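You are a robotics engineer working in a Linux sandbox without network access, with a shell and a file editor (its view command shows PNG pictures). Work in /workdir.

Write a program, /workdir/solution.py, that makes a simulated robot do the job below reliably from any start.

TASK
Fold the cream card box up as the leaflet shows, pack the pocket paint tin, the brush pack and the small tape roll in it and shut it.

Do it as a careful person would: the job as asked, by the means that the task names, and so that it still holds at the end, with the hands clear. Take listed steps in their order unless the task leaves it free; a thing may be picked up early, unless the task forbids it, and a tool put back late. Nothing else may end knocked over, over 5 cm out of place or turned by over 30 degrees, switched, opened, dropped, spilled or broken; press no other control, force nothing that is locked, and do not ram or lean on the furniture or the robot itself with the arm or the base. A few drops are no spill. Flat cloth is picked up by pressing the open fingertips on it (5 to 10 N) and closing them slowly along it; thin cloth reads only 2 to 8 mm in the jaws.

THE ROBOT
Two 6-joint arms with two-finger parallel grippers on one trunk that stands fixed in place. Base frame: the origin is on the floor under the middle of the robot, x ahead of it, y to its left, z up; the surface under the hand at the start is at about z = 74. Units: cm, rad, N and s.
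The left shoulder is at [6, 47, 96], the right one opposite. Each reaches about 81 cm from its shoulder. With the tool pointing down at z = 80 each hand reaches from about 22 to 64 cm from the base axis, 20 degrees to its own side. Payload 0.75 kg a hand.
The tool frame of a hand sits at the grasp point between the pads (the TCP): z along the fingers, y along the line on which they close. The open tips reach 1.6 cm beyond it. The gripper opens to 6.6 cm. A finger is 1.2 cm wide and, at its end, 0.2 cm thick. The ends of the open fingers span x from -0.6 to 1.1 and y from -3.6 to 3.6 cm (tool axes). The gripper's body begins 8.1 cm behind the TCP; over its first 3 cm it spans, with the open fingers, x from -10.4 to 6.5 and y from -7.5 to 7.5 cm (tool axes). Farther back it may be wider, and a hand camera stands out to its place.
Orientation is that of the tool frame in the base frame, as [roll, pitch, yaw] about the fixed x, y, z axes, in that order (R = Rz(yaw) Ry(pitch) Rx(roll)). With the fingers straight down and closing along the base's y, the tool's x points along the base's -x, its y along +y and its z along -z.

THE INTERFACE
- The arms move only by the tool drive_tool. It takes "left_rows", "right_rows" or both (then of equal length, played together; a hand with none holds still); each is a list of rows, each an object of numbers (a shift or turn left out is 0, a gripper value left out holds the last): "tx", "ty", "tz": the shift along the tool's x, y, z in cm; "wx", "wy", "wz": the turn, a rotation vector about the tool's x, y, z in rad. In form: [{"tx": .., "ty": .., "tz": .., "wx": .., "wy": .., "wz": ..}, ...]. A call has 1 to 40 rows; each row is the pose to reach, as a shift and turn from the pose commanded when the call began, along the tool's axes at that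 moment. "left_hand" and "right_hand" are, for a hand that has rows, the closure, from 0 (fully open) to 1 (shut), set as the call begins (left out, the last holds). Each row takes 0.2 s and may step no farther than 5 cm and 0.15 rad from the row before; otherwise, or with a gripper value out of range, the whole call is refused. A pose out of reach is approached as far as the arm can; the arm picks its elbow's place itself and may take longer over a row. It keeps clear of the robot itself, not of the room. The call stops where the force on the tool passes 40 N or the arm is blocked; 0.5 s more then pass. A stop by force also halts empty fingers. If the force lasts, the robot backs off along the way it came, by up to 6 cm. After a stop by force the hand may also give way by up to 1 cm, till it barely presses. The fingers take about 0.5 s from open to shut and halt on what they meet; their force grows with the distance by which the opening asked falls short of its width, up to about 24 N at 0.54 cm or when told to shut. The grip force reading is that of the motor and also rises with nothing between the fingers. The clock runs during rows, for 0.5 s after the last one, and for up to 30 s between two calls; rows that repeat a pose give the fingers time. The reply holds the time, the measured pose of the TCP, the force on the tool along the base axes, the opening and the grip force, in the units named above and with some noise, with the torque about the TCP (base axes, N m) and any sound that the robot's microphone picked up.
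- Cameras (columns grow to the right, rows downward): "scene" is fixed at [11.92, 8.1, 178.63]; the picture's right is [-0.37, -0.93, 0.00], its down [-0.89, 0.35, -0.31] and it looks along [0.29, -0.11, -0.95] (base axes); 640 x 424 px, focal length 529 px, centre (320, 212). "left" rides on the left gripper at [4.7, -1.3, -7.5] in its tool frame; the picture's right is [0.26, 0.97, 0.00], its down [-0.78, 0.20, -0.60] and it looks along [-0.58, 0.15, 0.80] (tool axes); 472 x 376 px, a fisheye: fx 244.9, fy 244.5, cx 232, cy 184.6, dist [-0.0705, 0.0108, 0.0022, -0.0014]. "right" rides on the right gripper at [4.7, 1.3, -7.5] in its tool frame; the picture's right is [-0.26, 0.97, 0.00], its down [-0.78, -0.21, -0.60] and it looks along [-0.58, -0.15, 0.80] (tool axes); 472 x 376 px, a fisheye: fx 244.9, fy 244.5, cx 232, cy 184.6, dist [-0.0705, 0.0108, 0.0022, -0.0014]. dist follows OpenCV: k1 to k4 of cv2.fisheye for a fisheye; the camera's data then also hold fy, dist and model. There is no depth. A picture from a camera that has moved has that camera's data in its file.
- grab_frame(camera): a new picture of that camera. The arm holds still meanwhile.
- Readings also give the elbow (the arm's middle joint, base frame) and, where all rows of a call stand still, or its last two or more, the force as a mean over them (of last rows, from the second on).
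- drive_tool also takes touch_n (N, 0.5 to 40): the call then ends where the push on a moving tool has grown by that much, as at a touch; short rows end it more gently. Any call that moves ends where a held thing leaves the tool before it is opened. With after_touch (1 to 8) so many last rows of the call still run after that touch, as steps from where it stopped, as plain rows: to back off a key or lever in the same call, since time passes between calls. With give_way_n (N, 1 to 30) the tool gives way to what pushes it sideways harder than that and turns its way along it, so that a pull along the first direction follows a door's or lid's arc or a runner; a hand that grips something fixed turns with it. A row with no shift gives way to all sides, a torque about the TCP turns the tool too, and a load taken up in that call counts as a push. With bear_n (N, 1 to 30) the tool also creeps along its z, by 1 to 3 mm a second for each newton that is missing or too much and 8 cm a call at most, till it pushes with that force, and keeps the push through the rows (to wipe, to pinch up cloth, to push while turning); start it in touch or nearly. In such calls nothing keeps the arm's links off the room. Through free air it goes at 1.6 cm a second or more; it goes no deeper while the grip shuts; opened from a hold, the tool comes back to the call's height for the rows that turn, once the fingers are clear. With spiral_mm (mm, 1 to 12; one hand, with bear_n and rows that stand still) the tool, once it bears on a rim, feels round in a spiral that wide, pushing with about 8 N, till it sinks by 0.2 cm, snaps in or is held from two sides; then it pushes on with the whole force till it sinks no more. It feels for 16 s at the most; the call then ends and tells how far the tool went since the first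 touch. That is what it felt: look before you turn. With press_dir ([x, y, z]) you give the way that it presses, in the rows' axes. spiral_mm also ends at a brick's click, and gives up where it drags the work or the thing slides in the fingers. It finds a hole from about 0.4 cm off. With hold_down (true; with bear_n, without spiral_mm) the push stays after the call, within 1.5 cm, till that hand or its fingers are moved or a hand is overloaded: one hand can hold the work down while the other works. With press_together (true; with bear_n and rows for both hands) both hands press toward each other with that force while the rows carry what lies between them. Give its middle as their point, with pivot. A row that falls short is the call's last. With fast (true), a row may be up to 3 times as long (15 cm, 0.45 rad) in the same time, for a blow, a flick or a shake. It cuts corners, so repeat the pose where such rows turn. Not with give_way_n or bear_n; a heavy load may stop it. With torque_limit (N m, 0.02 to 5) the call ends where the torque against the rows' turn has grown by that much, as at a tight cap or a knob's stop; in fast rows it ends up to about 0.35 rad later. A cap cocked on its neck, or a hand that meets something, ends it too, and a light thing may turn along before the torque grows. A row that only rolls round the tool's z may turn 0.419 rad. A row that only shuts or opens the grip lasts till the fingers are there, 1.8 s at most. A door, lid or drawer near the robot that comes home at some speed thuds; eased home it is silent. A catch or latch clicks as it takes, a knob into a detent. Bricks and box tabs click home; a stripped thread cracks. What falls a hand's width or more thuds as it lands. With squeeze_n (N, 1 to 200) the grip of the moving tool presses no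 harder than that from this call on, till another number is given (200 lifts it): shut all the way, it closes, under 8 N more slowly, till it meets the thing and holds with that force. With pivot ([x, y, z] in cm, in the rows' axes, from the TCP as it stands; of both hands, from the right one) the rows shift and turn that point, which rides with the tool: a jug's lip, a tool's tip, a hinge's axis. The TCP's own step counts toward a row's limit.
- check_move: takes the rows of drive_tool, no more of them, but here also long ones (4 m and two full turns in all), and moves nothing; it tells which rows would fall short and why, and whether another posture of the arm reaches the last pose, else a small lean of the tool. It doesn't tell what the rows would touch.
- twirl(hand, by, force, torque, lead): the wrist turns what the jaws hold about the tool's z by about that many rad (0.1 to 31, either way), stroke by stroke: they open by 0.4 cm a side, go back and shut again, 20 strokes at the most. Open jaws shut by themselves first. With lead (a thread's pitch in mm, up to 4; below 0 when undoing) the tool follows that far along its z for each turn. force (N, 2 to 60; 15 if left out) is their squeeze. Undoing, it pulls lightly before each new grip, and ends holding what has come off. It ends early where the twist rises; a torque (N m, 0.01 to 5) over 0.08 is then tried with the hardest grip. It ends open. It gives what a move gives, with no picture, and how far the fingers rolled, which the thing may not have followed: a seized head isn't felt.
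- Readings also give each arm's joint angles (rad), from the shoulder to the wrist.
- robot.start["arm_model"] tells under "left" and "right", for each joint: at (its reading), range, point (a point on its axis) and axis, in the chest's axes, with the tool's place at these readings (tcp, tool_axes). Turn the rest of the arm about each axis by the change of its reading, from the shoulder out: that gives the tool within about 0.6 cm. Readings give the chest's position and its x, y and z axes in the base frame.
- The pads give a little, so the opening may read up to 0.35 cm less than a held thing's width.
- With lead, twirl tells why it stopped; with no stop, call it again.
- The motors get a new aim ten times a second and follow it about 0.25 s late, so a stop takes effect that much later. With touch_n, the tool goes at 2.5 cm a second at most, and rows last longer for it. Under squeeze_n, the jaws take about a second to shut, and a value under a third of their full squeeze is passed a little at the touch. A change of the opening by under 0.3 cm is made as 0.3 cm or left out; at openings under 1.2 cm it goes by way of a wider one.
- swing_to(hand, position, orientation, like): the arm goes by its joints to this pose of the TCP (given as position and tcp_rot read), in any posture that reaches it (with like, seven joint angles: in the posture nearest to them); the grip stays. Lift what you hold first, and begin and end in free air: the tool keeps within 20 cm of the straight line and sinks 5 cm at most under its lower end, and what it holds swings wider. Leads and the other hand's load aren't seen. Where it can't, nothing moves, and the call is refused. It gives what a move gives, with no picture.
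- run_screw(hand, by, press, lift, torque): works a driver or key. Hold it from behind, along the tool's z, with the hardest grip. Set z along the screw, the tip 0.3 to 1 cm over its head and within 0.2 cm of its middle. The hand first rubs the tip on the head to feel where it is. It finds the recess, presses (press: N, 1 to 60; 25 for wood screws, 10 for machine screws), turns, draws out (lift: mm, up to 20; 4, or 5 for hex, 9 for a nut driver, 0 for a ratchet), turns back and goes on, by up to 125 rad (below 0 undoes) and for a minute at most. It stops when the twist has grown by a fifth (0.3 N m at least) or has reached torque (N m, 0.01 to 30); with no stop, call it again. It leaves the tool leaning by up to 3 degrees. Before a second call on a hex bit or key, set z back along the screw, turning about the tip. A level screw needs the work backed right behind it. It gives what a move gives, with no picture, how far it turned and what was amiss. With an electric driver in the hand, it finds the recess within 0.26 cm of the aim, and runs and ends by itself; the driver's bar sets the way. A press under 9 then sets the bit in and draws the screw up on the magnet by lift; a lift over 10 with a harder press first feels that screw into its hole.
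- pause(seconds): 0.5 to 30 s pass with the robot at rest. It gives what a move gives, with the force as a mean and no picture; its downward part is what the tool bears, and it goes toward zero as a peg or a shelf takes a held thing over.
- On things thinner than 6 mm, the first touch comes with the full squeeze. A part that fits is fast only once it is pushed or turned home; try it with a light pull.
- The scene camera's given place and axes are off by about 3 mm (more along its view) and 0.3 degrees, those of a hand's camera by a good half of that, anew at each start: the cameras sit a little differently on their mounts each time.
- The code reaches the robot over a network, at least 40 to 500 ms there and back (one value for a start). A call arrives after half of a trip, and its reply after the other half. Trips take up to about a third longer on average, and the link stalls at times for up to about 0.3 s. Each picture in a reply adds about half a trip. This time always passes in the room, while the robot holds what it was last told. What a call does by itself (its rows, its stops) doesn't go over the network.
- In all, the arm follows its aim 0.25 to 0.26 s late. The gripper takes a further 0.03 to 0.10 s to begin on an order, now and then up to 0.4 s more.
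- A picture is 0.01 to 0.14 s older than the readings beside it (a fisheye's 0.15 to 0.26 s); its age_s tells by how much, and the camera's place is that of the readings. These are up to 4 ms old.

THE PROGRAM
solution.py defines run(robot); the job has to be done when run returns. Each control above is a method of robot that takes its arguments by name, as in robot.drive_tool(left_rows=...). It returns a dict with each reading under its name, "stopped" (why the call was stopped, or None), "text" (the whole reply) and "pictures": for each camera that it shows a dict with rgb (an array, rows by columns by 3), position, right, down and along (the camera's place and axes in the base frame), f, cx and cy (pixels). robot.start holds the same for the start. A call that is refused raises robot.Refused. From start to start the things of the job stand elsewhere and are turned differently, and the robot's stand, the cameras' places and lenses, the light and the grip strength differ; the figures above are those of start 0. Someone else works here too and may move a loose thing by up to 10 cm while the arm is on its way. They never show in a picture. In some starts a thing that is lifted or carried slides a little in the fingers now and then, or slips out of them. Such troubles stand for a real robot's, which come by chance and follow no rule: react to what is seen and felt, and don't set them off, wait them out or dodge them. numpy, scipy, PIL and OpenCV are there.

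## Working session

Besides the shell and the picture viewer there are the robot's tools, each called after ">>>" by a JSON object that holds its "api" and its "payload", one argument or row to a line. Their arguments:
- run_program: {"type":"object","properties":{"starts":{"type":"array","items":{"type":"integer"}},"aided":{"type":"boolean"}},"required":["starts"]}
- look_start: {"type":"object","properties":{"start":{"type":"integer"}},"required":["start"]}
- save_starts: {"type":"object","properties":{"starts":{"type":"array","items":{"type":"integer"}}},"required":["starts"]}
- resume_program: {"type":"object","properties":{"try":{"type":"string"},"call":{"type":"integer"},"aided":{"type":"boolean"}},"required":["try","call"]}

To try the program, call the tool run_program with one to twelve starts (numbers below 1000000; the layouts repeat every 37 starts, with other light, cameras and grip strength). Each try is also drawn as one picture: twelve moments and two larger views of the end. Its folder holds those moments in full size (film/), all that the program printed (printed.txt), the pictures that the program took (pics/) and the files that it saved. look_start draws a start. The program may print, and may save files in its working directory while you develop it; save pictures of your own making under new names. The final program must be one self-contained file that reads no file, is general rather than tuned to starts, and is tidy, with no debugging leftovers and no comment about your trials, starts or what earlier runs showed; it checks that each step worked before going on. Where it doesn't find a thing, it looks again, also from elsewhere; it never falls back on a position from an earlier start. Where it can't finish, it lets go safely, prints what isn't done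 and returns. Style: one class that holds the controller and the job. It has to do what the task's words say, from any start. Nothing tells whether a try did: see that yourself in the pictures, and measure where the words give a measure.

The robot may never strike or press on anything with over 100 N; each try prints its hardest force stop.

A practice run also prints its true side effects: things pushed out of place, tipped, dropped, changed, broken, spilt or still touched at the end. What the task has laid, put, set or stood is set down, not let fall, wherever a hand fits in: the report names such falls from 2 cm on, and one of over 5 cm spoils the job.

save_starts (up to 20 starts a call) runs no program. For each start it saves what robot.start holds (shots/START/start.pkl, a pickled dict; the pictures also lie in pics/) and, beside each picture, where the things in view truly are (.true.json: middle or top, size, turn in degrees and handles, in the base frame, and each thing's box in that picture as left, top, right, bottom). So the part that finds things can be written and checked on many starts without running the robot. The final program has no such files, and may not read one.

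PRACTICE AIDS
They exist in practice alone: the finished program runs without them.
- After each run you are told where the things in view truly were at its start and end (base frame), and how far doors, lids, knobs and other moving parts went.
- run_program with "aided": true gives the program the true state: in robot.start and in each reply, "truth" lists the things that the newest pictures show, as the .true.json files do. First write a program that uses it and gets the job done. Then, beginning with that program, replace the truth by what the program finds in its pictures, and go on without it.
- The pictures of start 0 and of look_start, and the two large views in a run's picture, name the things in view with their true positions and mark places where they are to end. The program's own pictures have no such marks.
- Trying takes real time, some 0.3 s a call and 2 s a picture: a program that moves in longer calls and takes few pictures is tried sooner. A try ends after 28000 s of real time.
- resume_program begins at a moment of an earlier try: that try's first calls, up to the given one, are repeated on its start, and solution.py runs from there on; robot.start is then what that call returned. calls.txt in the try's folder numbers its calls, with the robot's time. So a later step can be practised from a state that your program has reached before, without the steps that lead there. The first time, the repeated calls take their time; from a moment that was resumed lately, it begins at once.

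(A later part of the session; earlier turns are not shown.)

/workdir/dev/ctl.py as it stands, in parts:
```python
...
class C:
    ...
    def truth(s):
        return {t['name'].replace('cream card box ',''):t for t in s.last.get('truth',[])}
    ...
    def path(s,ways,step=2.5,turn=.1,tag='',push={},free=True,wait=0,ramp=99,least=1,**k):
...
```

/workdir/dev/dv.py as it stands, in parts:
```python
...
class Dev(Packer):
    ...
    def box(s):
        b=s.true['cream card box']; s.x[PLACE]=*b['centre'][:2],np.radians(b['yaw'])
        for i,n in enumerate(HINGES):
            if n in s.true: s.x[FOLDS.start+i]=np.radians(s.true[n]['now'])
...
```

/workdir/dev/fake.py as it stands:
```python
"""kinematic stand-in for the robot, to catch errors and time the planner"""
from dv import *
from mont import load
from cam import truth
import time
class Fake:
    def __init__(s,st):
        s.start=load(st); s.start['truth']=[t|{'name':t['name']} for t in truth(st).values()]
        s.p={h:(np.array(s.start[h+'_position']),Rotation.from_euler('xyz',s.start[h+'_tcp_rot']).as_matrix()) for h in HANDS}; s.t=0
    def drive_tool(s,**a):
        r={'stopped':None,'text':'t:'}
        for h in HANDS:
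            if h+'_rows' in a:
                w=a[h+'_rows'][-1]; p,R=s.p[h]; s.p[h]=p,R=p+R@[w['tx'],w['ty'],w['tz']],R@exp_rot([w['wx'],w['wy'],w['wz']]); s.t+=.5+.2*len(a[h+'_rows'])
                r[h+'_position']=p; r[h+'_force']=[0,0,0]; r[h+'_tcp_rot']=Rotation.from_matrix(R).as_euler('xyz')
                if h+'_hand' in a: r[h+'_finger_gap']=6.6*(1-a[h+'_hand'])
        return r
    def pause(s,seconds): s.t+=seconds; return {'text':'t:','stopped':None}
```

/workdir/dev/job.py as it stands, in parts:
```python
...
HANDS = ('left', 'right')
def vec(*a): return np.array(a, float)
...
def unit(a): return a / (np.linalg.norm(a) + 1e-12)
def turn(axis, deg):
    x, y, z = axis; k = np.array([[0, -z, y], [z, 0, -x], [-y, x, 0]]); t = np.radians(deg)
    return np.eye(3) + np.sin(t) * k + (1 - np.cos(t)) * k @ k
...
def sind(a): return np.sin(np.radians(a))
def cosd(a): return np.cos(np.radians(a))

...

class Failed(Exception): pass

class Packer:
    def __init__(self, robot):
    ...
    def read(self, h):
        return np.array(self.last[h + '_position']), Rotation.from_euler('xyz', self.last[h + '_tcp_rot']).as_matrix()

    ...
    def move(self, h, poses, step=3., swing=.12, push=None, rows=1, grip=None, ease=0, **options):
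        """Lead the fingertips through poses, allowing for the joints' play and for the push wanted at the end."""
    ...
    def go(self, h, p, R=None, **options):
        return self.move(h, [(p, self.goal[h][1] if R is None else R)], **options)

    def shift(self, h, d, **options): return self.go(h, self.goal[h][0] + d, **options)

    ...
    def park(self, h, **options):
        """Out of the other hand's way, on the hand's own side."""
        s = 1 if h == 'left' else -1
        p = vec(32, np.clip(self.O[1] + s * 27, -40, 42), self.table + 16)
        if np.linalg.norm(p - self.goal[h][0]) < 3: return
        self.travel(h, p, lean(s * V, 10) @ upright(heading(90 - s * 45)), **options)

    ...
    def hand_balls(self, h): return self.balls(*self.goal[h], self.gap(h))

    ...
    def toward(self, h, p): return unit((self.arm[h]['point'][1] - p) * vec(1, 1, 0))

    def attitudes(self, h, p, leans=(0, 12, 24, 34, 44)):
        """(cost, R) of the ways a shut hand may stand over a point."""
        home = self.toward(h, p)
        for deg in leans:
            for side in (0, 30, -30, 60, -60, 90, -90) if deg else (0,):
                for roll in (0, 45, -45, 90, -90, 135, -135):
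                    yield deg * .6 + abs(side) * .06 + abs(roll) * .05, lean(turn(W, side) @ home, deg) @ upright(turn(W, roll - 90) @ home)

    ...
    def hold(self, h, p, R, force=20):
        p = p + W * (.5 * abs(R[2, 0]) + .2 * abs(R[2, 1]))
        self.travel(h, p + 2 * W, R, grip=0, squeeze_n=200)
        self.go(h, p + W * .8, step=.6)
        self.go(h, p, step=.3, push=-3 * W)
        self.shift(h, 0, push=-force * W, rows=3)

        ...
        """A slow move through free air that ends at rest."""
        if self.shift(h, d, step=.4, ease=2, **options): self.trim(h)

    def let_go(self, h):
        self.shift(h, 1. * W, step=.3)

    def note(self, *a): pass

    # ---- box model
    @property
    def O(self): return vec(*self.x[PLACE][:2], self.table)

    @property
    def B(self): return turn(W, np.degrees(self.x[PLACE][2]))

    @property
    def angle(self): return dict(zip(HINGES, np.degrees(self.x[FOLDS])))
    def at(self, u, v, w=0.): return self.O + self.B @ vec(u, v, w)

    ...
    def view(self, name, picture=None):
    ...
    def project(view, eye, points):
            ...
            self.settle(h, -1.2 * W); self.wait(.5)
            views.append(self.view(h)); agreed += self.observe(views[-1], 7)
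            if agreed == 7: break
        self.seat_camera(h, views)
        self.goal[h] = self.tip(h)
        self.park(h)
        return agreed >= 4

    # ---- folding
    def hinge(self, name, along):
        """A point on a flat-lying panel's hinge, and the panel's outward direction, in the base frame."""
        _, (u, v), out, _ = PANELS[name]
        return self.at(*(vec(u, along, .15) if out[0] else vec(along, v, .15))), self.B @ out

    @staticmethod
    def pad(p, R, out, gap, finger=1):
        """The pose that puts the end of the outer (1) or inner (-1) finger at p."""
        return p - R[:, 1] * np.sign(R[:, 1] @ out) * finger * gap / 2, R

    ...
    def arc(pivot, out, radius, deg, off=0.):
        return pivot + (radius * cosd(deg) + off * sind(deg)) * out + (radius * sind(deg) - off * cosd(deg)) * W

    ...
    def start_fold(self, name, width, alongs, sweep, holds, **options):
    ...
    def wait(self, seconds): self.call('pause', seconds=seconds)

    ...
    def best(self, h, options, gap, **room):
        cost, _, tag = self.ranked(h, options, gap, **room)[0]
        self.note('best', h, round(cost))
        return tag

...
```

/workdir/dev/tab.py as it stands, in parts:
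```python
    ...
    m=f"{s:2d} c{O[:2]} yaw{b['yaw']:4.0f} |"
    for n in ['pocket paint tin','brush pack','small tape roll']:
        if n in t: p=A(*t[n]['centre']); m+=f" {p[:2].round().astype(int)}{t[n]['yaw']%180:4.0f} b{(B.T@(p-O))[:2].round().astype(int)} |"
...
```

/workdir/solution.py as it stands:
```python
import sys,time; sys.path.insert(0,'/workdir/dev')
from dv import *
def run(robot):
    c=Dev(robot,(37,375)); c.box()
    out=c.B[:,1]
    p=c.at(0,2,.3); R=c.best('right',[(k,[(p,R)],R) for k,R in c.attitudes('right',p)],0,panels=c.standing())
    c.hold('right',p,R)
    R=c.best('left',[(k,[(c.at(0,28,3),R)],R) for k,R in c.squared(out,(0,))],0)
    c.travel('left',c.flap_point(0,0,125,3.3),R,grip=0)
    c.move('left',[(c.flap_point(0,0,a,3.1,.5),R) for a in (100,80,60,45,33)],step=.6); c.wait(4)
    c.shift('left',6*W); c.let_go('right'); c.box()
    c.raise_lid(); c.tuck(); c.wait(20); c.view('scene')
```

View /workdir/dev/a.png

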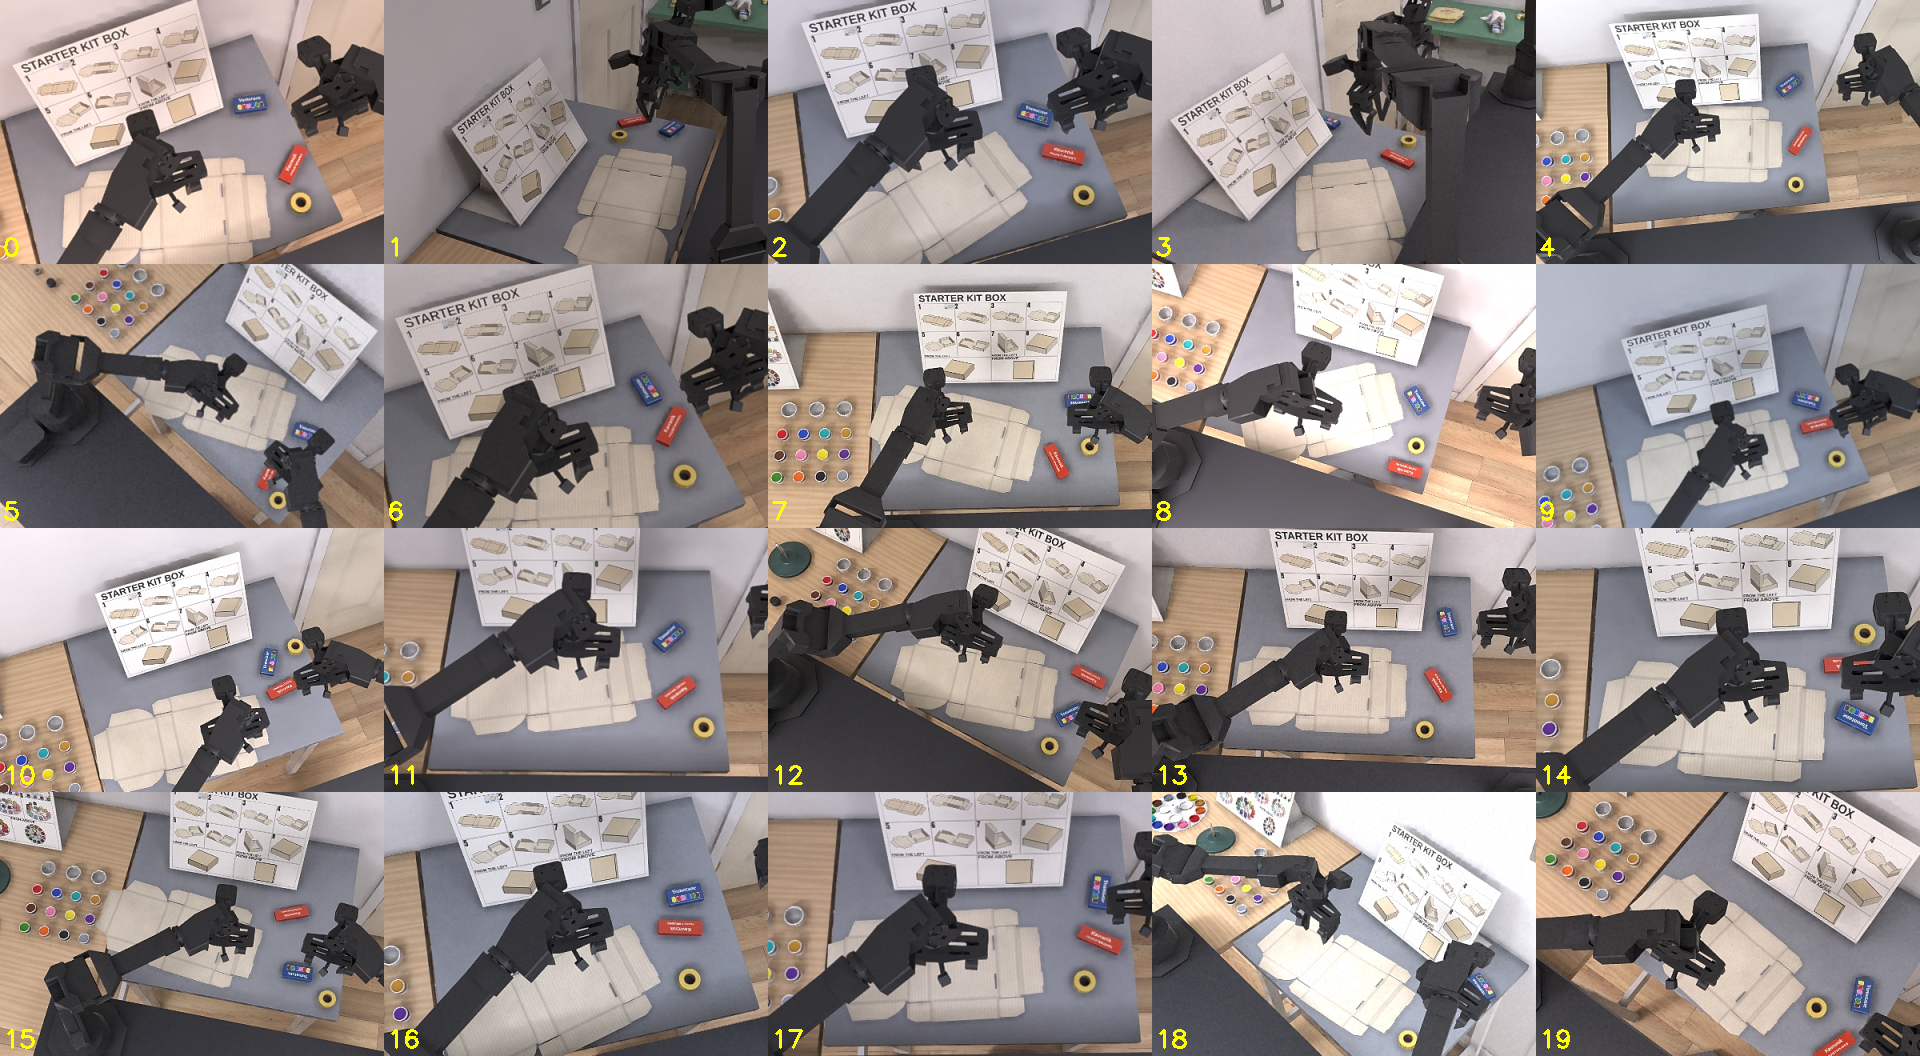

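```bash
cd /workdir; sed -n 4,30p runs/026_start13/solution.py; echo; sed -n 4,30p runs/029_start13/solution.py; tail -22 runs/030_start13/log.txt | cut -c1-150; grep -n "N=\|F=" runs/021_start13/log.txt | cut -c1-140 | head -30; cat dev/cam.py | head -30; cat dev/vz.py; cat dev/mont.py | head -20
```

```text
    c=Dev(robot,(22,208)); c.box(); h='right'; o='left'
    R=c.goal[h][1]
    c.go(h,c.at(.5,-7.65,1.6),grip=1.3,rows=5)
    c.let_go(o)
    opts=[]
    for u in (5,6,-4.5,-5.5):
        for deg in (35,42):
            for az in (0,20,-20,40,-40):
                for flip in (1,-1):
                    d=turn(W,az)@c.B[:,1]; R=lean(d,deg)@upright(d*flip)
                    opts.append((abs(az)*.1+abs(deg-42)*.1,[(c.at(u,-7.6,4.9)-d*1.4,R)],(u,deg,az,flip)))
    cost,poses,tag=c.ranked(o,opts,0,avoid=c.hand_balls(h))[0]; c.note(cost,tag)
    p,R=poses[0]
    c.travel(o,p+2.5*W,R,grip=0)
    c.go(o,p+.3*W,step=.5); c.view(h)
    for f in (5,10,15,20,25,30):
        c.go(o,p,push=-f*W,rows=5)
    c.view(h)
    c.grip(h,0); c.view(h); c.wait(2)
    c.grip(h,3)
    c.go(o,p+3*W,step=.6)
    c.shift(h,7*W); c.view(h)

    c=Dev(robot,(28,223)); c.box(); c.digits=1; h='right'; o='left'
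    c.shift(o,3*W,step=.6)
    c.wait(2)
    c.shift(h,0,push=-25*W,rows=8); c.wait(2); c.shift(h,0,push=-3*W,rows=3); c.box()
    opts=[]
    for u in (5,6,7):
        for deg in (20,28,35,42):
            for az in (0,20,-20,40,-40,-60):
                for flip in (1,-1):
                    d=turn(W,az)@c.B[:,1]; R=lean(d,deg)@upright(c.B[:,0]*flip)
                    opts.append((abs(az)*.1+abs(deg)*.3,[(c.at(u,-7.4,5.4),R)],(u,deg,az,flip)))
    cost,poses,tag=c.ranked(o,opts,0,avoid=c.hand_balls(h))[0]; c.note(cost,tag)
    p,R=poses[0]
    c.travel(o,p+2.5*W,R,grip=0)
    c.go(o,p+.3*W,step=.5); c.view(o)
    for f in (5,10,15,20,25):
        c.go(o,p-.3*W,push=-f*W,rows=5)
    c.wait(2)
    c.grip(h,0,squeeze_n=8,rows=8)
    c.grip(h,0,squeeze_n=2,rows=8)
    c.view(h)
    c.grip(h,3)
    c.go(o,p+3*W,step=.6)
    c.view(h)
#232  r 0.3,-7.7,1.0 e-0.1,-0.0,-0.1 F1,2,-5 g0.9 | fr=90.1 bk=-0.1 rim=66.6 B=40.7,3.2,0.1/2/0
#233  l 6.1,-7.6,5.6 e0.1,0.1,-0.1 F-14,14,2 g0.0 | bk=-0.2 B=41.0,3.3,0.2/0/1
#234  l 6.4,-7.7,5.8 e0.4,-0.1,0.6 F11,-8,15 g0.0 | bk=-0.9 rim=66.8 in=113.1 lid=-0.3 B=40.9,3.3,0.3/1/1
#235  l 6.2,-7.5,5.5 e0.2,0.2,0.3 F11,-7,20 g0.0 | N=88.4 bk=0.1 rim=71.2 F=88.4 in=108.9 lid=-0.1 B=40.9,3.3,0.1/1/0
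#236  l 6.2,-7.5,5.4 e0.2,0.2,0.2 F14,-10,25 g0.0 | N=88.8 fr=89.7 bk=-0.1 rim=80.7 F=88.8 in=99.7 lid=0.1 heard: click, click
#237 wait | fr=89.9 rim=80.9 in=99.5 ff=89.9
#238  pic left | rim=81.0 in=99.4
#239  r 0.2,-7.7,1.0 e-0.2,-0.0,-0.1 F7,10,-4 g1.2 | N=89.0 fr=90.1 rim=85.2 F=89.0 in=95.2 ff=90.1
#240 wait | N=89.2 fr=90.3 rim=89.4 F=89.2 in=91.1
#241  l 6.2,-7.2,5.1 e0.2,0.4,-0.1 F6,-2,27 g0.0 | N=89.3 fr=90.0 bk=-0.0 rim=90.7 F=89.3 in=89.9 ff=89.7
#242 wait | N=89.5 fr=90.2 rim=92.6 F=89.5 in=87.9 ff=89.8
#243  r 0.1,-7.7,1.1 e-0.3,0.0,-0.0 F-6,-7,5 g0.8 | N=89.6 fr=90.3 rim=93.3 F=89.6 in=87.3 B=40.8,3.3,0.1/1/0
#244  r 0.1,-7.7,1.1 e-0.3,0.0,-0.0 F-6,-5,5 g0.8 | rim=93.5 in=87.1
#245  r 0.1,-7.7,1.1 e-0.3,0.0,-0.0 F-4,-3,6 g0.8 | N=89.7 F=89.7
#246  r 0.0,-7.8,0.9 e-0.3,-0.1,-0.2 F-3,-4,2 g3.0 | rim=94.1 in=86.5
#247  l 6.2,-7.5,8.2 e0.2,0.1,0.0 F-1,1,-5 g0.0 | fr=89.4 rim=92.3 in=86.8 ff=89.6 lid=0.0
#248  pic right | 
11:#71  r -7.0,1.9,4.2 e2.0,-0.9,0.2 F-1,-0,-4 g4.9 | N=11 B=40.1,2.1,0.0/0/0
19:#78  r -8.1,2.6,4.1 e0.6,-0.1,-0.0 F-5,-0,-5 g5.3 | N=64 B=40.2,2.1,0.0/0/0
20:#79  r -7.8,2.4,4.0 e1.0,-0.3,-0.1 F-10,-12,2 g2.5 | N=86
22:#80  r -10.9,2.5,2.8 e0.2,-0.2,0.0 F5,14,-3 g6.6 | N=42
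23:#81  r -13.1,-1.1,1.3 e-0.1,-0.1,0.3 F-0,-1,6 g3.3 | N=21
24:#82  r -9.1,-0.8,3.6 e-0.1,0.2,0.2 F-8,-10,1 g3.3 | N=65
25:#83  r -4.6,-0.9,3.1 e-0.6,0.1,0.3 F-9,-11,8 g3.3 | N=136 nf=-2 nb=-2
26:#84 wait | N=138 nf=-6 nb=-6
27:#85  r -9.3,-1.0,3.9 e-0.1,0.0,0.2 F7,12,-3 g3.3 | N=80 nf=-1 nb=-1
41:#97  l 8.4,4.2,3.8 e-0.4,0.8,-0.4 F20,-5,-2 g6.0 | F=38 B=39.1,2.5,0.0/3/0
42:#98  l 8.5,4.2,3.6 e-0.3,0.8,-0.5 F2,7,6 g6.0 | F=36
44:#99  l 10.8,3.5,2.7 e-0.1,0.1,-0.2 F-13,8,2 g6.5 | F=16
46:#101  l 9.3,5.6,3.9 e0.4,0.0,0.5 F14,-9,-2 g3.4 | F=61
47:#102  l 4.6,5.6,3.4 e0.6,0.1,0.7 F9,-6,1 g3.3 | F=132
49:#104  l 9.2,5.8,3.6 e-0.1,0.2,-0.1 F-10,7,2 g3.2 | F=77
60:#113  l -9.7,12.6,2.0 e-0.1,0.1,0.1 F-5,7,2 g0.0 | N=89 nb=12 B=39.3,2.2,0.0/3/0
61:#114  l -7.8,12.2,2.2 e-0.2,0.2,0.1 F-5,8,3 g0.0 | N=92 nb=32 B=39.3,2.2,0.1/3/0
62:#115  l -6.4,11.4,2.3 e-0.3,0.5,0.2 F-9,11,6 g0.0 | N=94 bk=-1 nb=49 lid=1
63:#116  l -5.5,10.8,2.3 e-0.3,0.9,0.1 F-12,20,11 g0.0 | N=93 bk=-2 nb=57 B=39.8,1.9,0.1/2/0
64:#117  l -4.8,9.2,2.3 e-0.2,0.6,0.0 F-10,16,6 g0.0 | N=92 bk=0 nb=90 lid=0 B=40.0,1.8,0.0/2/0
66:#119  l -5.1,5.8,2.7 e0.0,0.3,0.2 F-5,9,2 g0.0 | N=82 nb=135
67:#120 wait | N=81
68:#121  l -6.1,10.9,2.3 e-0.1,0.0,0.2 F5,-9,-4 g0.0 | N=78 nb=79
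79:#130  l 10.1,12.8,1.9 e-0.0,0.1,0.1 F12,-10,-2 g0.0 | F=80 fb=10
80:#131  l 8.5,12.9,2.0 e0.1,0.2,0.1 F11,-8,-4 g0.0 | F=88 fb=20 B=40.0,1.9,0.0/2/0
81:#132  l 6.7,12.1,2.0 e0.2,0.1,-0.0 F11,-8,-3 g0.0 | F=89 fb=40 B=40.0,1.9,0.1/2/0
82:#133  l 5.6,10.6,2.2 e0.3,0.2,0.0 F1,2,-4 g0.0 | F=91 fb=74
83:#134  l 4.8,8.7,2.3 e0.1,0.4,0.0 F-8,11,2 g0.0 | F=92 fb=108
84:#135  l 5.1,6.5,2.2 e-0.1,0.2,-0.1 F-9,10,1 g0.0 | F=79 fb=131
85:#136  l 6.1,5.0,2.4 e0.0,0.2,0.1 F-11,13,2 g0.0 | F=69 fb=146
import numpy as np, cv2, json, pickle
def loadpic(path):
    c=json.load(open(path+'.json'))
    for k in('position','right','down','along','dist'):
        if k in c: c[k]=np.array(c[k])
    c['rgb']=cv2.imread(path+'.png')[:,:,::-1].copy()
    return c
def camR(c):
    R=np.stack([c['right'],c['down'],c['along']],1); u,_,v=np.linalg.svd(R); return u@v
def project(c,P):
    Q=(np.asarray(P,float)-c['position'])@camR(c)
    if c.get('model')=='fisheye':
        r=np.hypot(Q[...,0],Q[...,1])+1e-9; th=np.arctan2(r,Q[...,2]); k=c['dist']
        td=th*(1+k[0]*th**2+k[1]*th**4+k[2]*th**6+k[3]*th**8)
        return np.stack([c['cx']+c['f']*td*Q[...,0]/r,c['cy']+c['fy']*td*Q[...,1]/r],-1)
    return np.stack([c['cx']+c['f']*Q[...,0]/Q[...,2],c['cy']+c['f']*Q[...,1]/Q[...,2]],-1)
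def rays(c,px):
    px=np.asarray(px,float)
    x=(px[...,0]-c['cx'])/c['f']; y=(px[...,1]-c['cy'])/c.get('fy',c['f'])
    if c.get('model')=='fisheye':
        td=np.hypot(x,y)+1e-9; th=td.copy(); k=c['dist']
        for _ in range(12): th=td/(1+k[0]*th**2+k[1]*th**4+k[2]*th**6+k[3]*th**8)
        d=np.stack([np.sin(th)*x/td,np.sin(th)*y/td,np.cos(th)],-1)
    else:
        d=np.stack([x,y,np.ones_like(x)],-1); d/=np.linalg.norm(d,axis=-1,keepdims=True)
    return d@camR(c).T
def onz(c,px,z):
    d=rays(c,px); return c['position']+d*((z-c['position'][2])/d[...,2])[...,None]
def plane(c,o,a,b,na,nb):
    i,j=np.meshgrid(np.arange(na),np.arange(nb))
from job import *
def overlay(c,v,k=1,angles=None):
    im=cv2.resize(np.ascontiguousarray(v['rgb'][:,:,::-1]),None,fx=k,fy=k,interpolation=cv2.INTER_CUBIC)
    panel,pt,px,n,clear=c.outline(v,angles)
    if len(px):
        s=c.contrast(v,px,n,clear,1).max(1)
        for p,cl,x in zip(px,clear,s):
            cv2.circle(im,tuple(np.round((p+.5)*k-.5).astype(int)),1,((0,200,0) if x>.12 else (0,0,255)) if cl else ((255,128,0) if x>.07 else (255,0,255)),-1)
    return im if v['name']=='scene' else im[::-1,::-1].copy()
def sheet(ims,n,path='/workdir/dev/a.png'):
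    H=max(i.shape[0] for i in ims); Wd=max(i.shape[1] for i in ims)
    ims=[cv2.copyMakeBorder(i,0,H-i.shape[0],0,Wd-i.shape[1],0) for i in ims]
    while len(ims)%n: ims.append(ims[0]*0)
    cv2.imwrite(path,np.vstack([np.hstack(ims[i:i+n]) for i in range(0,len(ims),n)]))
import pickle,numpy as np,cv2,sys
def load(s):
    d=pickle.load(open(f'/workdir/shots/{s}/start.pkl','rb')); d.update(d['pictures']); return d
if __name__=='__main__':
    for k in range(3):
        ims=[]
        for s in range(k*6,k*6+6):
            d=load(s); im=d['scene']['rgb'][:,:,::-1].copy()
            im=cv2.resize(im,(640,424))
            cv2.putText(im,str(s),(5,25),0,0.9,(0,0,255),2); ims.append(im)
        cv2.imwrite(f'/workdir/dev/m{k}.png',np.vstack([np.hstack(ims[:3]),np.hstack(ims[3:])]))
    for s in range(20):
        d=load(s); c=d['scene']; print(s,c['position'],c['along'],c['f'],c['rgb'].shape,d['left']['rgb'].shape,d['left']['f'],d['left_position'],d['right_position'], d['arm_model']['left']['point'][1], d['chest position'])
```

```bash
cd /workdir/dev; cat > t16.py <<'E'
from fake import *
import os
os.chdir('/tmp')
for s in range(20):
    r=Fake(s); c=Dev(r); c.box(); t=truth(s)
    m=f'{s:2d}'
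    for cam in ('scene','right'):
        v=c.view(cam,r.start['pictures'][cam]); L=np.log(np.float32(v['rgb'])+4)
        def col(P):
            px=c.project(v,c.eye(v),P); ok=(px>3).all(1)&(px<np.array(L.shape[1::-1])-3).all(1)
            x=L[px[ok,1].astype(int),px[ok,0].astype(int)]
            return np.median(np.column_stack([x.mean(1),x[:,0]-x[:,1],x[:,1]-x[:,2]]),0) if len(x)>5 else np.full(3,np.nan)
        ring=np.array([c.at(u,w) for u in np.linspace(-14,14,15) for w in (-20,-21)])
        ref=col(ring); m+=f' {cam[0]} T{ref}'
        if cam=='right': continue
        m+=f" card{col(np.array([c.at(u,w) for u in np.linspace(-7,7,8) for w in (-17,-15,-10)]))-ref}"
        for n in ('pocket paint tin','brush pack','small tape roll'):
            if n in t:
                a=np.linspace(0,6.28,24); sz=np.array(t[n]['size']); P=np.array(t[n]['centre'])+np.column_stack([np.cos(a)*sz[0]*.38,np.sin(a)*sz[1]*.38,a*0+.85])@turn(W,t[n]['yaw']).T
                m+=f' {n[0]}{col(P)-ref}'
    print(m.replace('  ',' '))
E
python3 t16.py
```

```text
 0 s T[ 5.04 0.07 -0.03] card[0.34 0.06 0.14] p[-0.33 -0.13 -0.2 ] b[-0.4  0.86 0.24] s[0.16 0.11 0.54] r T[ 4.99 0.02 -0.06]
 1 s T[ 4.66 0.03 -0.07] card[0.33 0.06 0.15] p[-0.49 -0.09 -0.24] b[-0.3  0.69 0.18] s[0.17 0.12 0.56] r T[ 4.76 0.06 -0.03]
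 2 s T[ 4.96 -0.02 -0.11] card[0.3 0.08 0.15] p[-0.4 -0.07 -0.19] b[-0.37 0.92 0.23] s[0.03 0.15 0.65] r T[ 4.89 -0.02 -0.1 ]
 3 s T[ 4.93 0.02 -0.06] card[0.27 0.07 0.14] p[0.2 0.03 0.06] b[-0.32 0.73 0.2 ] s[0.11 0.11 0.47] r T[ 3.94 0.02 -0.04]
 4 s T[ 5.07 -0.03 -0.08] card[0.34 0.07 0.14] p[-0.48 -0.2 -0.25] b[-0.4  0.85 0.24] s[0.22 0.12 0.54] r T[ 5.15 -0.01 -0.08]
 5 s T[ 4.86 0.  -0.09] card[0.4 0.06 0.14] p[-0.13 -0.03 -0.04] b[-0.36 0.58 0.12] s[0.29 0.11 0.6 ] r T[ 4.99 0.03 -0.05]
 6 s T[ 4.79 0.02 -0.06] card[0.37 0.06 0.15] p[-0.22 -0.14 -0.22] b[-0.35 0.88 0.26] s[0.17 0.13 0.68] r T[ 4.84 0.05 -0.05]
 7 s T[ 5.03 0.01 -0.04] card[0.34 0.06 0.13] p[-0.47 -0.06 -0.2 ] b[-0.54 1.04 0.35] s[0.13 0.12 0.57] r T[ 5.23 -0.01 -0.06]
 8 s T[ 5.26 0.04 -0.06] card[ 0.29 -0.04 0.09] p[-0.41 -0.16 -0.21] b[-0.44 0.81 0.24] s[ 0.13 -0.03 0.46] r T[ 4.91 0.02 -0.05]
 9 s T[ 4.98 -0.06 -0.12] card[0.32 0.07 0.14] p[-0.36 -0.15 -0.27] b[-0.36 0.86 0.21] s[0.17 0.14 0.63] r T[ 5.2 -0.02 -0.11]
10 s T[ 5.08 0.  -0.08] card[-0.85 0.03 0.03] p[-0.44 -0.2 -0.29] b[-0.41 0.87 0.25] s[0.12 0.13 0.63] r T[ 4.94 -0.01 -0.05]
11 s T[ 4.94 0.  -0.08] card[0.38 0.07 0.14] p[-0.43 -0.13 -0.25] b[-0.27 0.87 0.22] s[0.21 0.13 0.65] r T[ 4.99 0.07 -0.01]
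12 s T[ 4.89 0.02 -0.04] card[0.32 0.07 0.14] p[-0.53 -0.1 -0.14] b[-0.3  0.7  0.18] s[0.13 0.12 0.52] r T[ 4.96 0.05 -0.01]
13 s T[ 5.05 0.02 -0.06] card[0.29 0.06 0.14] p[-0.48 -0.23 -0.27] b[-0.36 0.79 0.19] s[-0.05 0.13 0.44] r T[ 4.86 0.  -0.08]
14 s T[ 4.94 -0.01 -0.08] card[0.41 0.07 0.14] p[-0.43 -0.32 -0.44] b[-0.56 0.66 0.15] s[0.15 0.14 0.63] r T[ 5.13 0.  -0.07]
15 s T[ 4.99 -0.01 -0.07] card[0.28 0.07 0.13] p[-0.56 -0.31 -0.42] b[-0.42 0.88 0.22] s[-0.25 0.13 0.42] r T[ 4.94 -0.05 -0.08]
16 s T[ 4.98 -0.03 -0.1 ] card[0.33 0.07 0.13] p[-0.48 -0.22 -0.36] b[-0.37 0.91 0.23] s[0.1 0.14 0.64] r T[5.06 0.11 0.09]
17 s T[ 4.94 -0.01 -0.1 ] card[0.32 0.07 0.14] p[-0.38 -0.05 -0.15] b[-0.38 0.91 0.21] s[0.12 0.14 0.61] r T[ 4.86 0.02 -0.08]
18 s T[ 5.21 -0.03 -0.08] card[0.33 0.03 0.13] p[-0.52 -0.16 -0.28] b[-0.86 0.03 0.03] s[0.16 0.05 0.52] r T[ 4.98 0.  -0.08]
19 s T[ 5.  0.01 -0.06] card[0.32 0.07 0.13] p[-0.46 -0.16 -0.3 ] b[-0.55 1.08 0.35] s[-0.08 0.14 0.51] r T[ 4.94 0.02 -0.06]
```

```bash
cd /workdir; cat runs/*/log.txt | grep -i "stop\|reach\|short" | sed 's/^[^|]*|//' | sed 's/[a-zA-Z]*=[^ ]* //g' | cut -c1-170 | sed 's/[0-9]\+/N/g' | sort | uniq -c | sort -rn | head; head -c 600 runs/040_start13/calls.txt; sed -n 1,12p runs/021_start13/log.txt | cut -c1-150
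```

```text
     12   reach left [N.N  N.   N.N] N.N
      7  stops so far: N, the hardest at N N
      4  right hand out of reach, approached as far as the arm can: row N (row N: joint N at its end (N is at the shoulder); short by N.N c
      2  stops so far: N, the hardest at N N stopped in row N (left hand): the force on the tool passed its limit at N N (the readings are from after the stop); the commanded
      2  stopped in row N (right hand): the held thing left the tool; the commanded pose is now the measured one
      1 #N touch tN.N l p[N.N  N.N N.N] e[-N.N -N.N  N.N] a[-N.N  N.N -N.N] F[ N.N -N.N -N.N] gN.N  box[N.N, N.N, N.N] yN.N tN stopped in row N (left hand): the force
      1  stopped in row N (right hand): the force on the tool passed its limit at N N (the readings are from after the stop); the commande
      1  stopped in row N (left hand): the force on the tool passed its limit at N N (the readings are from after the stop); the commanded
      1  right hand out of reach, approached as far as the arm can: row N (row N: joint N at its end (N is at the shoulder); short by N.N
      1   stops so far: N, the hardest at N N
1 3.6 s drive_tool
2 7.6 s drive_tool
3 8.0 s grab_frame
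4 11.9 s drive_tool
5 14.1 s drive_tool
6 15.6 s pause
7 16.0 s grab_frame
8 21.4 s drive_tool
9 23.5 s drive_tool
10 25.0 s pause
11 25.4 s grab_frame
12 30.3 s drive_tool
13 32.5 s drive_tool
14 34.0 s pause
15 34.4 s grab_frame
16 40.5 s drive_tool
17 42.7 s drive_tool
18 44.1 s pause
19 44.5 s grab_frame
20 49.9 s drive_tool
21 52.1 s drive_tool
22 53.5 s pause
23 54.0 s grab_frame
24 60.9 s drive_tool
25 63.1 s drive_tool
26 64.6 s pause
27 65.1 s grab_frame
28 73.7 s drive_tool
29 75.8 s drive_tool
30 77.2 s pause
31 77.7 s grab_fr    team right 2 16 (np.float64(5.0), 3) lean [0.06 0.2  0.98]
    near 3 -1.0 [10]
#63  l 5.0,3.2,2.3 e-0.0,0.2,-0.1 F-9,9,3 g0.0 | 
#64  l 5.0,3.1,1.1 e0.0,0.1,-0.1 F3,-2,3 g0.0 | 
#65  l 4.8,3.2,0.4 e-0.2,0.2,-0.1 F-4,5,8 g0.0 | 
#66  l 4.9,3.2,0.3 e-0.1,0.2,-0.1 F-5,5,27 g0.0 | 
#67  r -11.1,2.8,2.0 e0.0,-0.2,0.1 F-5,-11,2 g6.6 | 
#68  r -11.3,2.6,0.6 e-0.2,-0.4,0.0 F-8,-20,15 g6.6 | 
#69  r -10.8,2.7,0.6 e-0.4,-0.3,-0.0 F-15,-16,14 g6.6 | 
#70  r -10.4,2.8,0.6 e0.0,-0.2,-0.1 F-14,-7,12 g6.2 | B=40.0,2.1,0.0/0/0
#71  r -7.0,1.9,4.2 e2.0,-0.9,0.2 F-1,-0,-4 g4.9 | N=11 B=40.1,2.1,0.0/0/0
#72  r -6.8,1.9,4.0 e2.1,-0.8,-0.1 F-2,-4,1 g1.2 | 
```

```bash
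cd /workdir/dev; python3 - <<'E'
s=open('job.py').read()
a=s.index('class Failed'); b=s.index('    # ---- box model'); c=s.index('    # ---- folding')
open('p1.py','w').write(s[:a]); open('p2.py','w').write(s[a:b].replace('class Failed(Exception): pass\n\n','')); open('p3.py','w').write(s[b:c]); open('p5.py','w').write(s[c:])
E
cat > mk <<'E'
#!/bin/bash
cd /workdir/dev; cat p1.py p2.py p3.py p4.py p5.py p6.py > job.py; python3 -c "import job"
E
chmod +x mk; touch p6.py
cat > p4.py <<'E'
    # ---- sliding
    def slide(self, h, path, force=10):
        """Drag what the fingertip presses on through the points of path."""
        R = self.goal[h][1]
        for p in path:
            way = unit((p - self.goal[h][0]) * vec(1, 1, 0))
            self.shift(h, way * .1, push=(way * .5 - W) * force, rows=2)
            self.go(h, vec(*p[:2], self.goal[h][0][2]), R, step=.7, ease=2, push=(way * .5 - W) * force)
        self.shift(h, 0, push=-force * W, rows=2)

E
./mk; cat > ../solution.py <<E
import sys,time; sys.path.insert(0,'/workdir/dev')
from dv import *
def run(robot):
    c=Dev(robot,(20,62)); c.box(); c.digits=0
    def press(h,p,f=10):
        R=c.best(h,[(k,[(p,R),(p+8*c.toward(h,p),R)],R) for k,R in c.attitudes(h,p)],0,avoid=c.hand_balls(HANDS[h=='left'])); c.hold(h,p,R,f)
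    press('right',vec(62.4,-29,75.7),8); c.slide('right',[vec(54,-30,0)],8); c.let_go('right'); c.view('scene'); c.note(c.true['pocket paint tin'])
    press('right',c.at(0,-10.6,.3)); c.slide('right',[c.at(2,-5.6,0)]); c.box(); c.view('scene')
    press('left',c.at(0,17,.3))
    P=c.goal['right'][0]; Q=c.goal['left'][0]
    c.slide('left',[P+turn(W,a)@(Q-P) for a in (7,14)]); c.view('scene')
    c.slide('left',[P+turn(W,a)@(Q-P) for a in (7,0)]); c.view('scene')
    c.let_go('left'); c.slide('right',[P+vec(-2,-3,0)]); c.let_go('right'); c.park('left'); c.park('right'); c.view('scene'); c.box()
    name='near'; s=-1; width=4.95; r=3.9; to=145
    h, other, pivot, out, R = c.start_fold(name, width, (-5.5, -3, 0, 3, 5.5), [(0, r), (r * cosd(165), r * sind(165))], lambda v: [(k, -s * u, v) for k, u in ((0, 3), (1, 5), (0, 1), (1, -1))])
    def reach(r, a, off=0): return c.pad(c.arc(pivot, out, r, a, off), R, out, 3.3)
    for to,f in ((145,3),(152,5),(160,7),(168,10)):
        c.move(h, [reach(r, a, .2) for a in np.linspace(85, to, 5)], step=.8, push=-f * W)
        c.wait(4)
        c.move(h, [reach(r + .2, a, .4) for a in np.linspace(to - 20, 62, 4)], step=1.5); c.wait(1)
E
```

```text
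(no output)
```

>>> {"api": "resume_program", "payload": {
  "try": "020_start13",
  "call": 62,
  "aided": true
}}

```text
start 13: the program ran to its end; ended at 347 s after 75 calls; force stops 0; side effects: kit box is still touched; picture: runs/041_start13/film.png
truly, at the start (base frame, cm): cream card box middle [39.9, 2.0, 74.1], turned 0.0 degrees; pocket paint tin middle [62.4, -29.0, 74.8], turned -166.0 degrees; cream card box inside top [39.9, 2.2, 74.3], turned 0.0 degrees; brush pack middle [41.8, -26.2, 74.8], turned 32.0 degrees; small tape roll middle [28.0, -22.1, 74.9], turned 157.0 degrees; cream card box left side middle [28.8, 2.1, 74.1], turned to 0.0 degrees (shut 90.0, open 0.0); cream card box front wall middle [39.9, -8.6, 74.1], turned to -0.0 degrees (shut 90.0, open 0.0); cream card box back wall middle [39.9, 12.7, 74.1], turned to -0.0 degrees (shut 90.0, open 0.0); cream card box left front ear middle [28.8, -8.7, 74.1], turned to -0.0 degrees (shut 90.0, open 0.0); cream card box left back ear middle [28.8, 12.7, 74.1], turned to 0.0 degrees (shut 90.0, open 0.0); cream card box wall top middle [39.9, -11.4, 74.1], turned to -0.0 degrees (shut 90.0, open 0.0); cream card box right side middle [51.0, 2.0, 74.1], turned to 0.0 degrees (shut 90.0, open 0.0); cream card box inner wall middle [39.9, -14.1, 74.1], turned to 0.0 degrees (shut 90.0, open 0.0); cream card box right front ear middle [51.0, -8.7, 74.1], turned to -0.0 degrees (shut 90.0, open 0.0); cream card box right back ear middle [51.0, 12.6, 74.1], turned to 0.0 degrees (shut 90.0, open 0.0); cream card box lid middle [40.0, 22.8, 74.1], turned to 0.0 degrees (shut 90.0, open 0.0)
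truly, at the end (base frame, cm): cream card box middle [41.1, 4.2, 74.1], turned -4.0 degrees; pocket paint tin middle [53.7, -30.1, 74.8], turned -166.0 degrees; cream card box inside top [41.1, 4.4, 74.3], turned -4.0 degrees; brush pack middle [41.8, -26.2, 74.8], turned 32.0 degrees; small tape roll middle [28.0, -22.1, 74.9], turned 157.0 degrees; cream card box left side middle [32.7, 4.8, 76.6], turned to 95.9 degrees (shut 90.0, open 0.0); cream card box left front ear middle [30.0, -5.0, 76.8], turned to -43.9 degrees (shut 90.0, open 0.0); cream card box right side middle [52.2, 3.5, 74.2], turned to 0.0 degrees (shut 90.0, open 0.0); cream card box back wall middle [41.8, 14.8, 74.1], turned to 0.0 degrees (shut 90.0, open 0.0); cream card box right back ear middle [52.9, 14.0, 74.2], turned to 0.0 degrees (shut 90.0, open 0.0); cream card box front wall middle [40.4, -6.4, 74.2], turned to 0.0 degrees (shut 90.0, open 0.0); cream card box right front ear middle [51.5, -7.3, 74.2], turned to 0.0 degrees (shut 90.0, open 0.0); cream card box wall top middle [40.2, -9.2, 74.2], turned to 0.1 degrees (shut 90.0, open 0.0); cream card box left back ear middle [31.5, 14.7, 76.8], turned to -43.9 degrees (shut 90.0, open 0.0); cream card box inner wall middle [40.0, -11.9, 74.2], turned to -0.0 degrees (shut 90.0, open 0.0); cream card box lid middle [42.5, 24.9, 74.2], turned to -0.0 degrees (shut 90.0, open 0.0)
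truly, parts that move: cream card box left side turns from 90 (shut) to 0 (open) degrees: 0 at the start, 0 to 160.8 on the way, 95.9 at the end; cream card box front wall turns from 90 (shut) to 0 (open) degrees: -0 at the start, -0 to 0.1 on the way, 0 at the end; cream card box back wall turns from 90 (shut) to 0 (open) degrees: -0 at the start, -0 to -0 on the way, 0 at the end; cream card box left front ear turns from 90 (shut) to 0 (open) degrees: -0 at the start, -78.4 to -0 on the way, -43.9 at the end; cream card box left back ear turns from 90 (shut) to 0 (open) degrees: 0 at the start, -78.3 to 0 on the way, -43.9 at the end; cream card box wall top turns from 90 (shut) to 0 (open) degrees: -0 at the start, -0 to 0.1 on the way, 0.1 at the end; cream card box right side turns from 90 (shut) to 0 (open) degrees: 0 at the start, 0 to 0 on the way, 0 at the end; cream card box inner wall turns from 90 (shut) to 0 (open) degrees: 0 at the start, 0 to 0 on the way, -0 at the end
```

```bash
cd /workdir/dev; cut -c1-150 ../runs/041*/log.txt
```

```text
    best right 7
#63  r 22.6,-30.8,4.2 e0.1,0.2,0.4 F-14,-5,2 g0.0 | 
#64  r 22.7,-30.9,3.0 e0.2,0.1,0.4 F2,1,2 g0.0 | 
#65  r 22.3,-31.0,1.8 e-0.2,-0.0,-0.0 F2,0,6 g0.0 | 
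#66  r 22.3,-31.0,1.7 e-0.2,-0.0,-0.1 F-10,-3,10 g0.0 | 
#67  r 21.8,-31.1,1.8 e-0.6,-0.1,-0.0 F15,3,2 g0.0 | 
#68  r 13.4,-32.1,1.8 e-0.7,-0.1,-0.0 F11,3,3 g0.0 | 
#69  r 13.6,-32.1,1.7 e-0.5,-0.1,-0.1 F-6,-2,11 g0.0 | 
#70  r 14.2,-32.1,3.2 e0.1,-0.1,0.4 F0,0,-5 g0.0 | 
#71  pic scene | 
    {'name': 'pocket paint tin', 'centre': [53.7, -30.1, 74.8], 'size': [9.0, 4.6, 1.7], 'yaw': -166.0, 'tilt': 0, 'foot_top_z': [74.0, 75.7]}
    best right 0
#72  r 0.1,-10.5,2.5 e0.1,0.1,0.2 F2,2,4 g0.0 | 
#73  r 0.1,-10.6,1.1 e0.1,-0.0,0.0 F-6,-6,3 g0.0 | 
#74  r 0.0,-10.8,0.3 e0.0,-0.2,-0.0 F-4,-4,11 g0.0 | B=39.9,2.1,0.0/0/0
#75  r 0.0,-10.8,0.3 e0.0,-0.2,-0.0 F0,1,12 g0.0 | B=39.9,2.1,0.1/0/0
#76  r 0.1,-10.5,0.3 e0.1,0.0,-0.0 F-8,-11,16 g0.0 | B=40.0,2.4,0.1/0/0
#77  r 2.2,-5.5,0.3 e0.2,0.1,0.0 F-10,-15,14 g0.0 | B=41.9,7.3,0.1/1/0
#78  r 2.1,-5.5,0.3 e0.1,0.1,-0.0 F-2,-2,11 g0.0 | 
#79  pic scene | 
    best left 0
#80  l -0.1,17.1,2.5 e-0.1,0.1,0.2 F2,-1,3 g0.0 | 
#81  l -0.3,17.2,1.2 e-0.3,0.2,0.1 F2,-1,3 g0.0 | 
#82  l -0.1,17.1,0.3 e-0.1,0.1,-0.0 F-10,7,7 g0.0 | 
#83  l -0.1,17.0,0.2 e-0.1,0.0,-0.1 F-0,2,16 g0.0 | 
#84  l -0.7,17.1,0.3 e-0.6,0.1,-0.0 F11,-5,2 g0.0 | B=41.8,7.3,0.1/1/0
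#85  l -4.1,17.3,0.3 e-0.7,0.5,-0.0 F11,-4,3 g0.0 | B=41.1,7.3,0.1/4/0
#86  l -4.2,17.3,0.2 e-0.7,0.5,-0.1 F5,2,16 g0.0 | B=41.1,7.3,0.0/4/0
#87  l -7.3,16.6,0.3 e-0.6,0.4,-0.0 F10,-3,4 g0.0 | B=40.5,7.2,0.1/6/0
#88  l -7.3,16.6,0.2 e-0.6,0.4,-0.1 F-14,11,22 g0.0 | 
#89  pic scene | 
#90  l -6.9,16.7,0.2 e-0.2,0.4,-0.1 F-13,7,16 g0.0 | B=40.7,7.1,0.1/6/0
#91  l -3.6,17.0,0.3 e-0.2,0.2,-0.0 F-12,4,11 g0.0 | B=41.5,7.0,0.1/2/0
#92  l -3.4,17.0,0.3 e-0.1,0.1,-0.0 F-13,7,14 g0.0 | B=41.6,7.0,0.1/2/0
#93  l -0.3,17.1,0.2 e-0.3,0.1,-0.1 F-14,6,15 g0.0 | B=42.5,6.9,0.0/-2/0
#94  l -0.3,17.0,0.2 e-0.3,0.0,-0.1 F-4,3,10 g0.0 | B=42.5,6.9,0.1/-2/0
#95  pic scene | 
#96  l -0.1,17.1,1.4 e-0.1,0.1,0.1 F-1,0,-5 g0.0 | 
#97  r -0.3,-11.6,0.3 e-0.1,-0.6,0.0 F12,13,6 g0.0 | B=42.2,6.5,0.1/-3/0
#98  r -2.7,-14.4,0.3 e-0.5,-0.6,0.0 F10,12,5 g0.0 | B=40.3,3.8,0.1/-4/0
#99  r -2.6,-14.3,0.3 e-0.4,-0.5,-0.0 F-8,-10,18 g0.0 | 
#100  r -2.2,-14.0,1.4 e-0.0,-0.2,0.1 F2,1,-5 g0.0 | B=40.4,3.9,0.1/-4/0
#101  l -9.4,27.2,16.2 e0.1,-0.0,0.2 F6,-4,-1 g0.0 | 
#102  r -10.5,-26.5,16.4 e-0.1,0.3,0.4 F7,7,-1 g0.0 | 
#103  pic scene | 
    team right 1 19 (5, 0) lean [0.1  0.39 0.91]
    near 0 -4.0 [10]
#104  r -6.7,-27.2,16.5 e-0.2,0.4,0.5 F7,7,-0 g0.0 | 
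#105  l 4.9,0.1,2.3 e-0.1,0.1,-0.1 F-9,7,2 g0.0 | 
#106  l 5.0,0.1,1.2 e0.0,0.1,-0.1 F-7,5,3 g0.0 | 
#107  l 5.1,0.0,0.4 e0.1,0.0,-0.0 F-3,3,6 g0.0 | B=40.5,3.8,0.0/-4/0
#108  l 5.1,0.1,0.3 e0.1,0.1,-0.1 F10,-7,26 g0.0 | 
#109  r -11.0,-0.0,2.1 e0.1,-0.0,0.2 F-5,-11,3 g6.6 | B=40.4,3.8,0.0/-4/0
#110  r -11.1,-0.2,0.6 e-0.1,-0.2,-0.0 F0,1,13 g6.6 | 
#111  r -10.9,-0.2,0.6 e-0.5,-0.2,-0.0 F-12,-13,11 g6.6 | 
#112  r -10.3,-0.0,0.6 e0.1,-0.0,0.0 F-21,-17,9 g6.6 | B=40.5,3.9,0.0/-4/0
#113  r -9.5,0.0,2.4 e0.5,0.1,0.1 F-13,-1,-6 g6.6 | N=22.0 B=41.1,4.1,0.0/-4/0
#114 wait | N=25.0
#115  r -8.8,0.1,3.6 e0.7,0.2,0.4 F-9,-0,-5 g6.6 | N=37.0
#116 wait | N=41.0
#117  r -6.9,-0.5,4.7 e1.8,-0.4,0.5 F-1,-1,-6 g6.6 | N=19.0
#118 wait | 
#119  r -11.1,-0.2,3.7 e0.2,-0.1,0.1 F6,14,-4 g6.6 | 
#120  r -13.0,-3.9,1.3 e-0.0,0.1,0.3 F1,2,3 g3.3 | 
#121  r -9.9,-3.6,3.7 e-1.0,0.4,0.3 F-8,-5,-2 g3.4 | N=54.0
#122  r -4.5,-3.8,3.1 e-0.6,0.2,0.3 F-9,-12,8 g3.3 | N=136.0 nf=-2.0 nb=-2.0
#123 wait | N=138.0 nf=-7.0 nb=-7.0
#124  r -9.2,-4.0,4.0 e0.1,-0.0,0.2 F6,13,-4 g3.3 | N=80.0 nf=-1.0 nb=-1.0
#125 wait | 
#126  r -4.5,-4.0,2.7 e-0.9,0.0,0.3 F-12,-15,15 g3.4 | N=140.0 nf=-10.0 nb=-10.0
#127 wait | N=145.0 nf=-25.0 nb=-25.0
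#128  r -9.1,-3.9,4.1 e0.1,0.1,0.4 F6,12,-3 g3.3 | N=86.0 nf=-10.0 nb=-10.0 B=41.1,4.2,0.0/-4/0
#129 wait | 
#130  r -4.4,-4.1,2.3 e-1.0,-0.1,0.4 F-15,-22,22 g3.4 | N=146.0 nf=-25.0 nb=-25.0
#131 wait | N=159.0 nf=-72.0 nb=-71.0
#132  r -9.1,-3.9,4.1 e0.2,0.1,0.3 F5,12,-3 g3.3 | N=93.0 nf=-37.0 nb=-37.0
#133 wait | 
#134  r -4.4,-4.3,1.5 e-1.1,-0.3,0.1 F-14,-19,24 g3.4 | N=160.0 nf=-76.0 nb=-76.0
#135 wait | N=161.0 nf=-78.0 nb=-78.0
#136  r -9.3,-4.1,4.1 e0.0,-0.1,0.3 F5,12,-4 g3.3 | N=96.0 nf=-44.0 nb=-44.0
#137 wait | 
```

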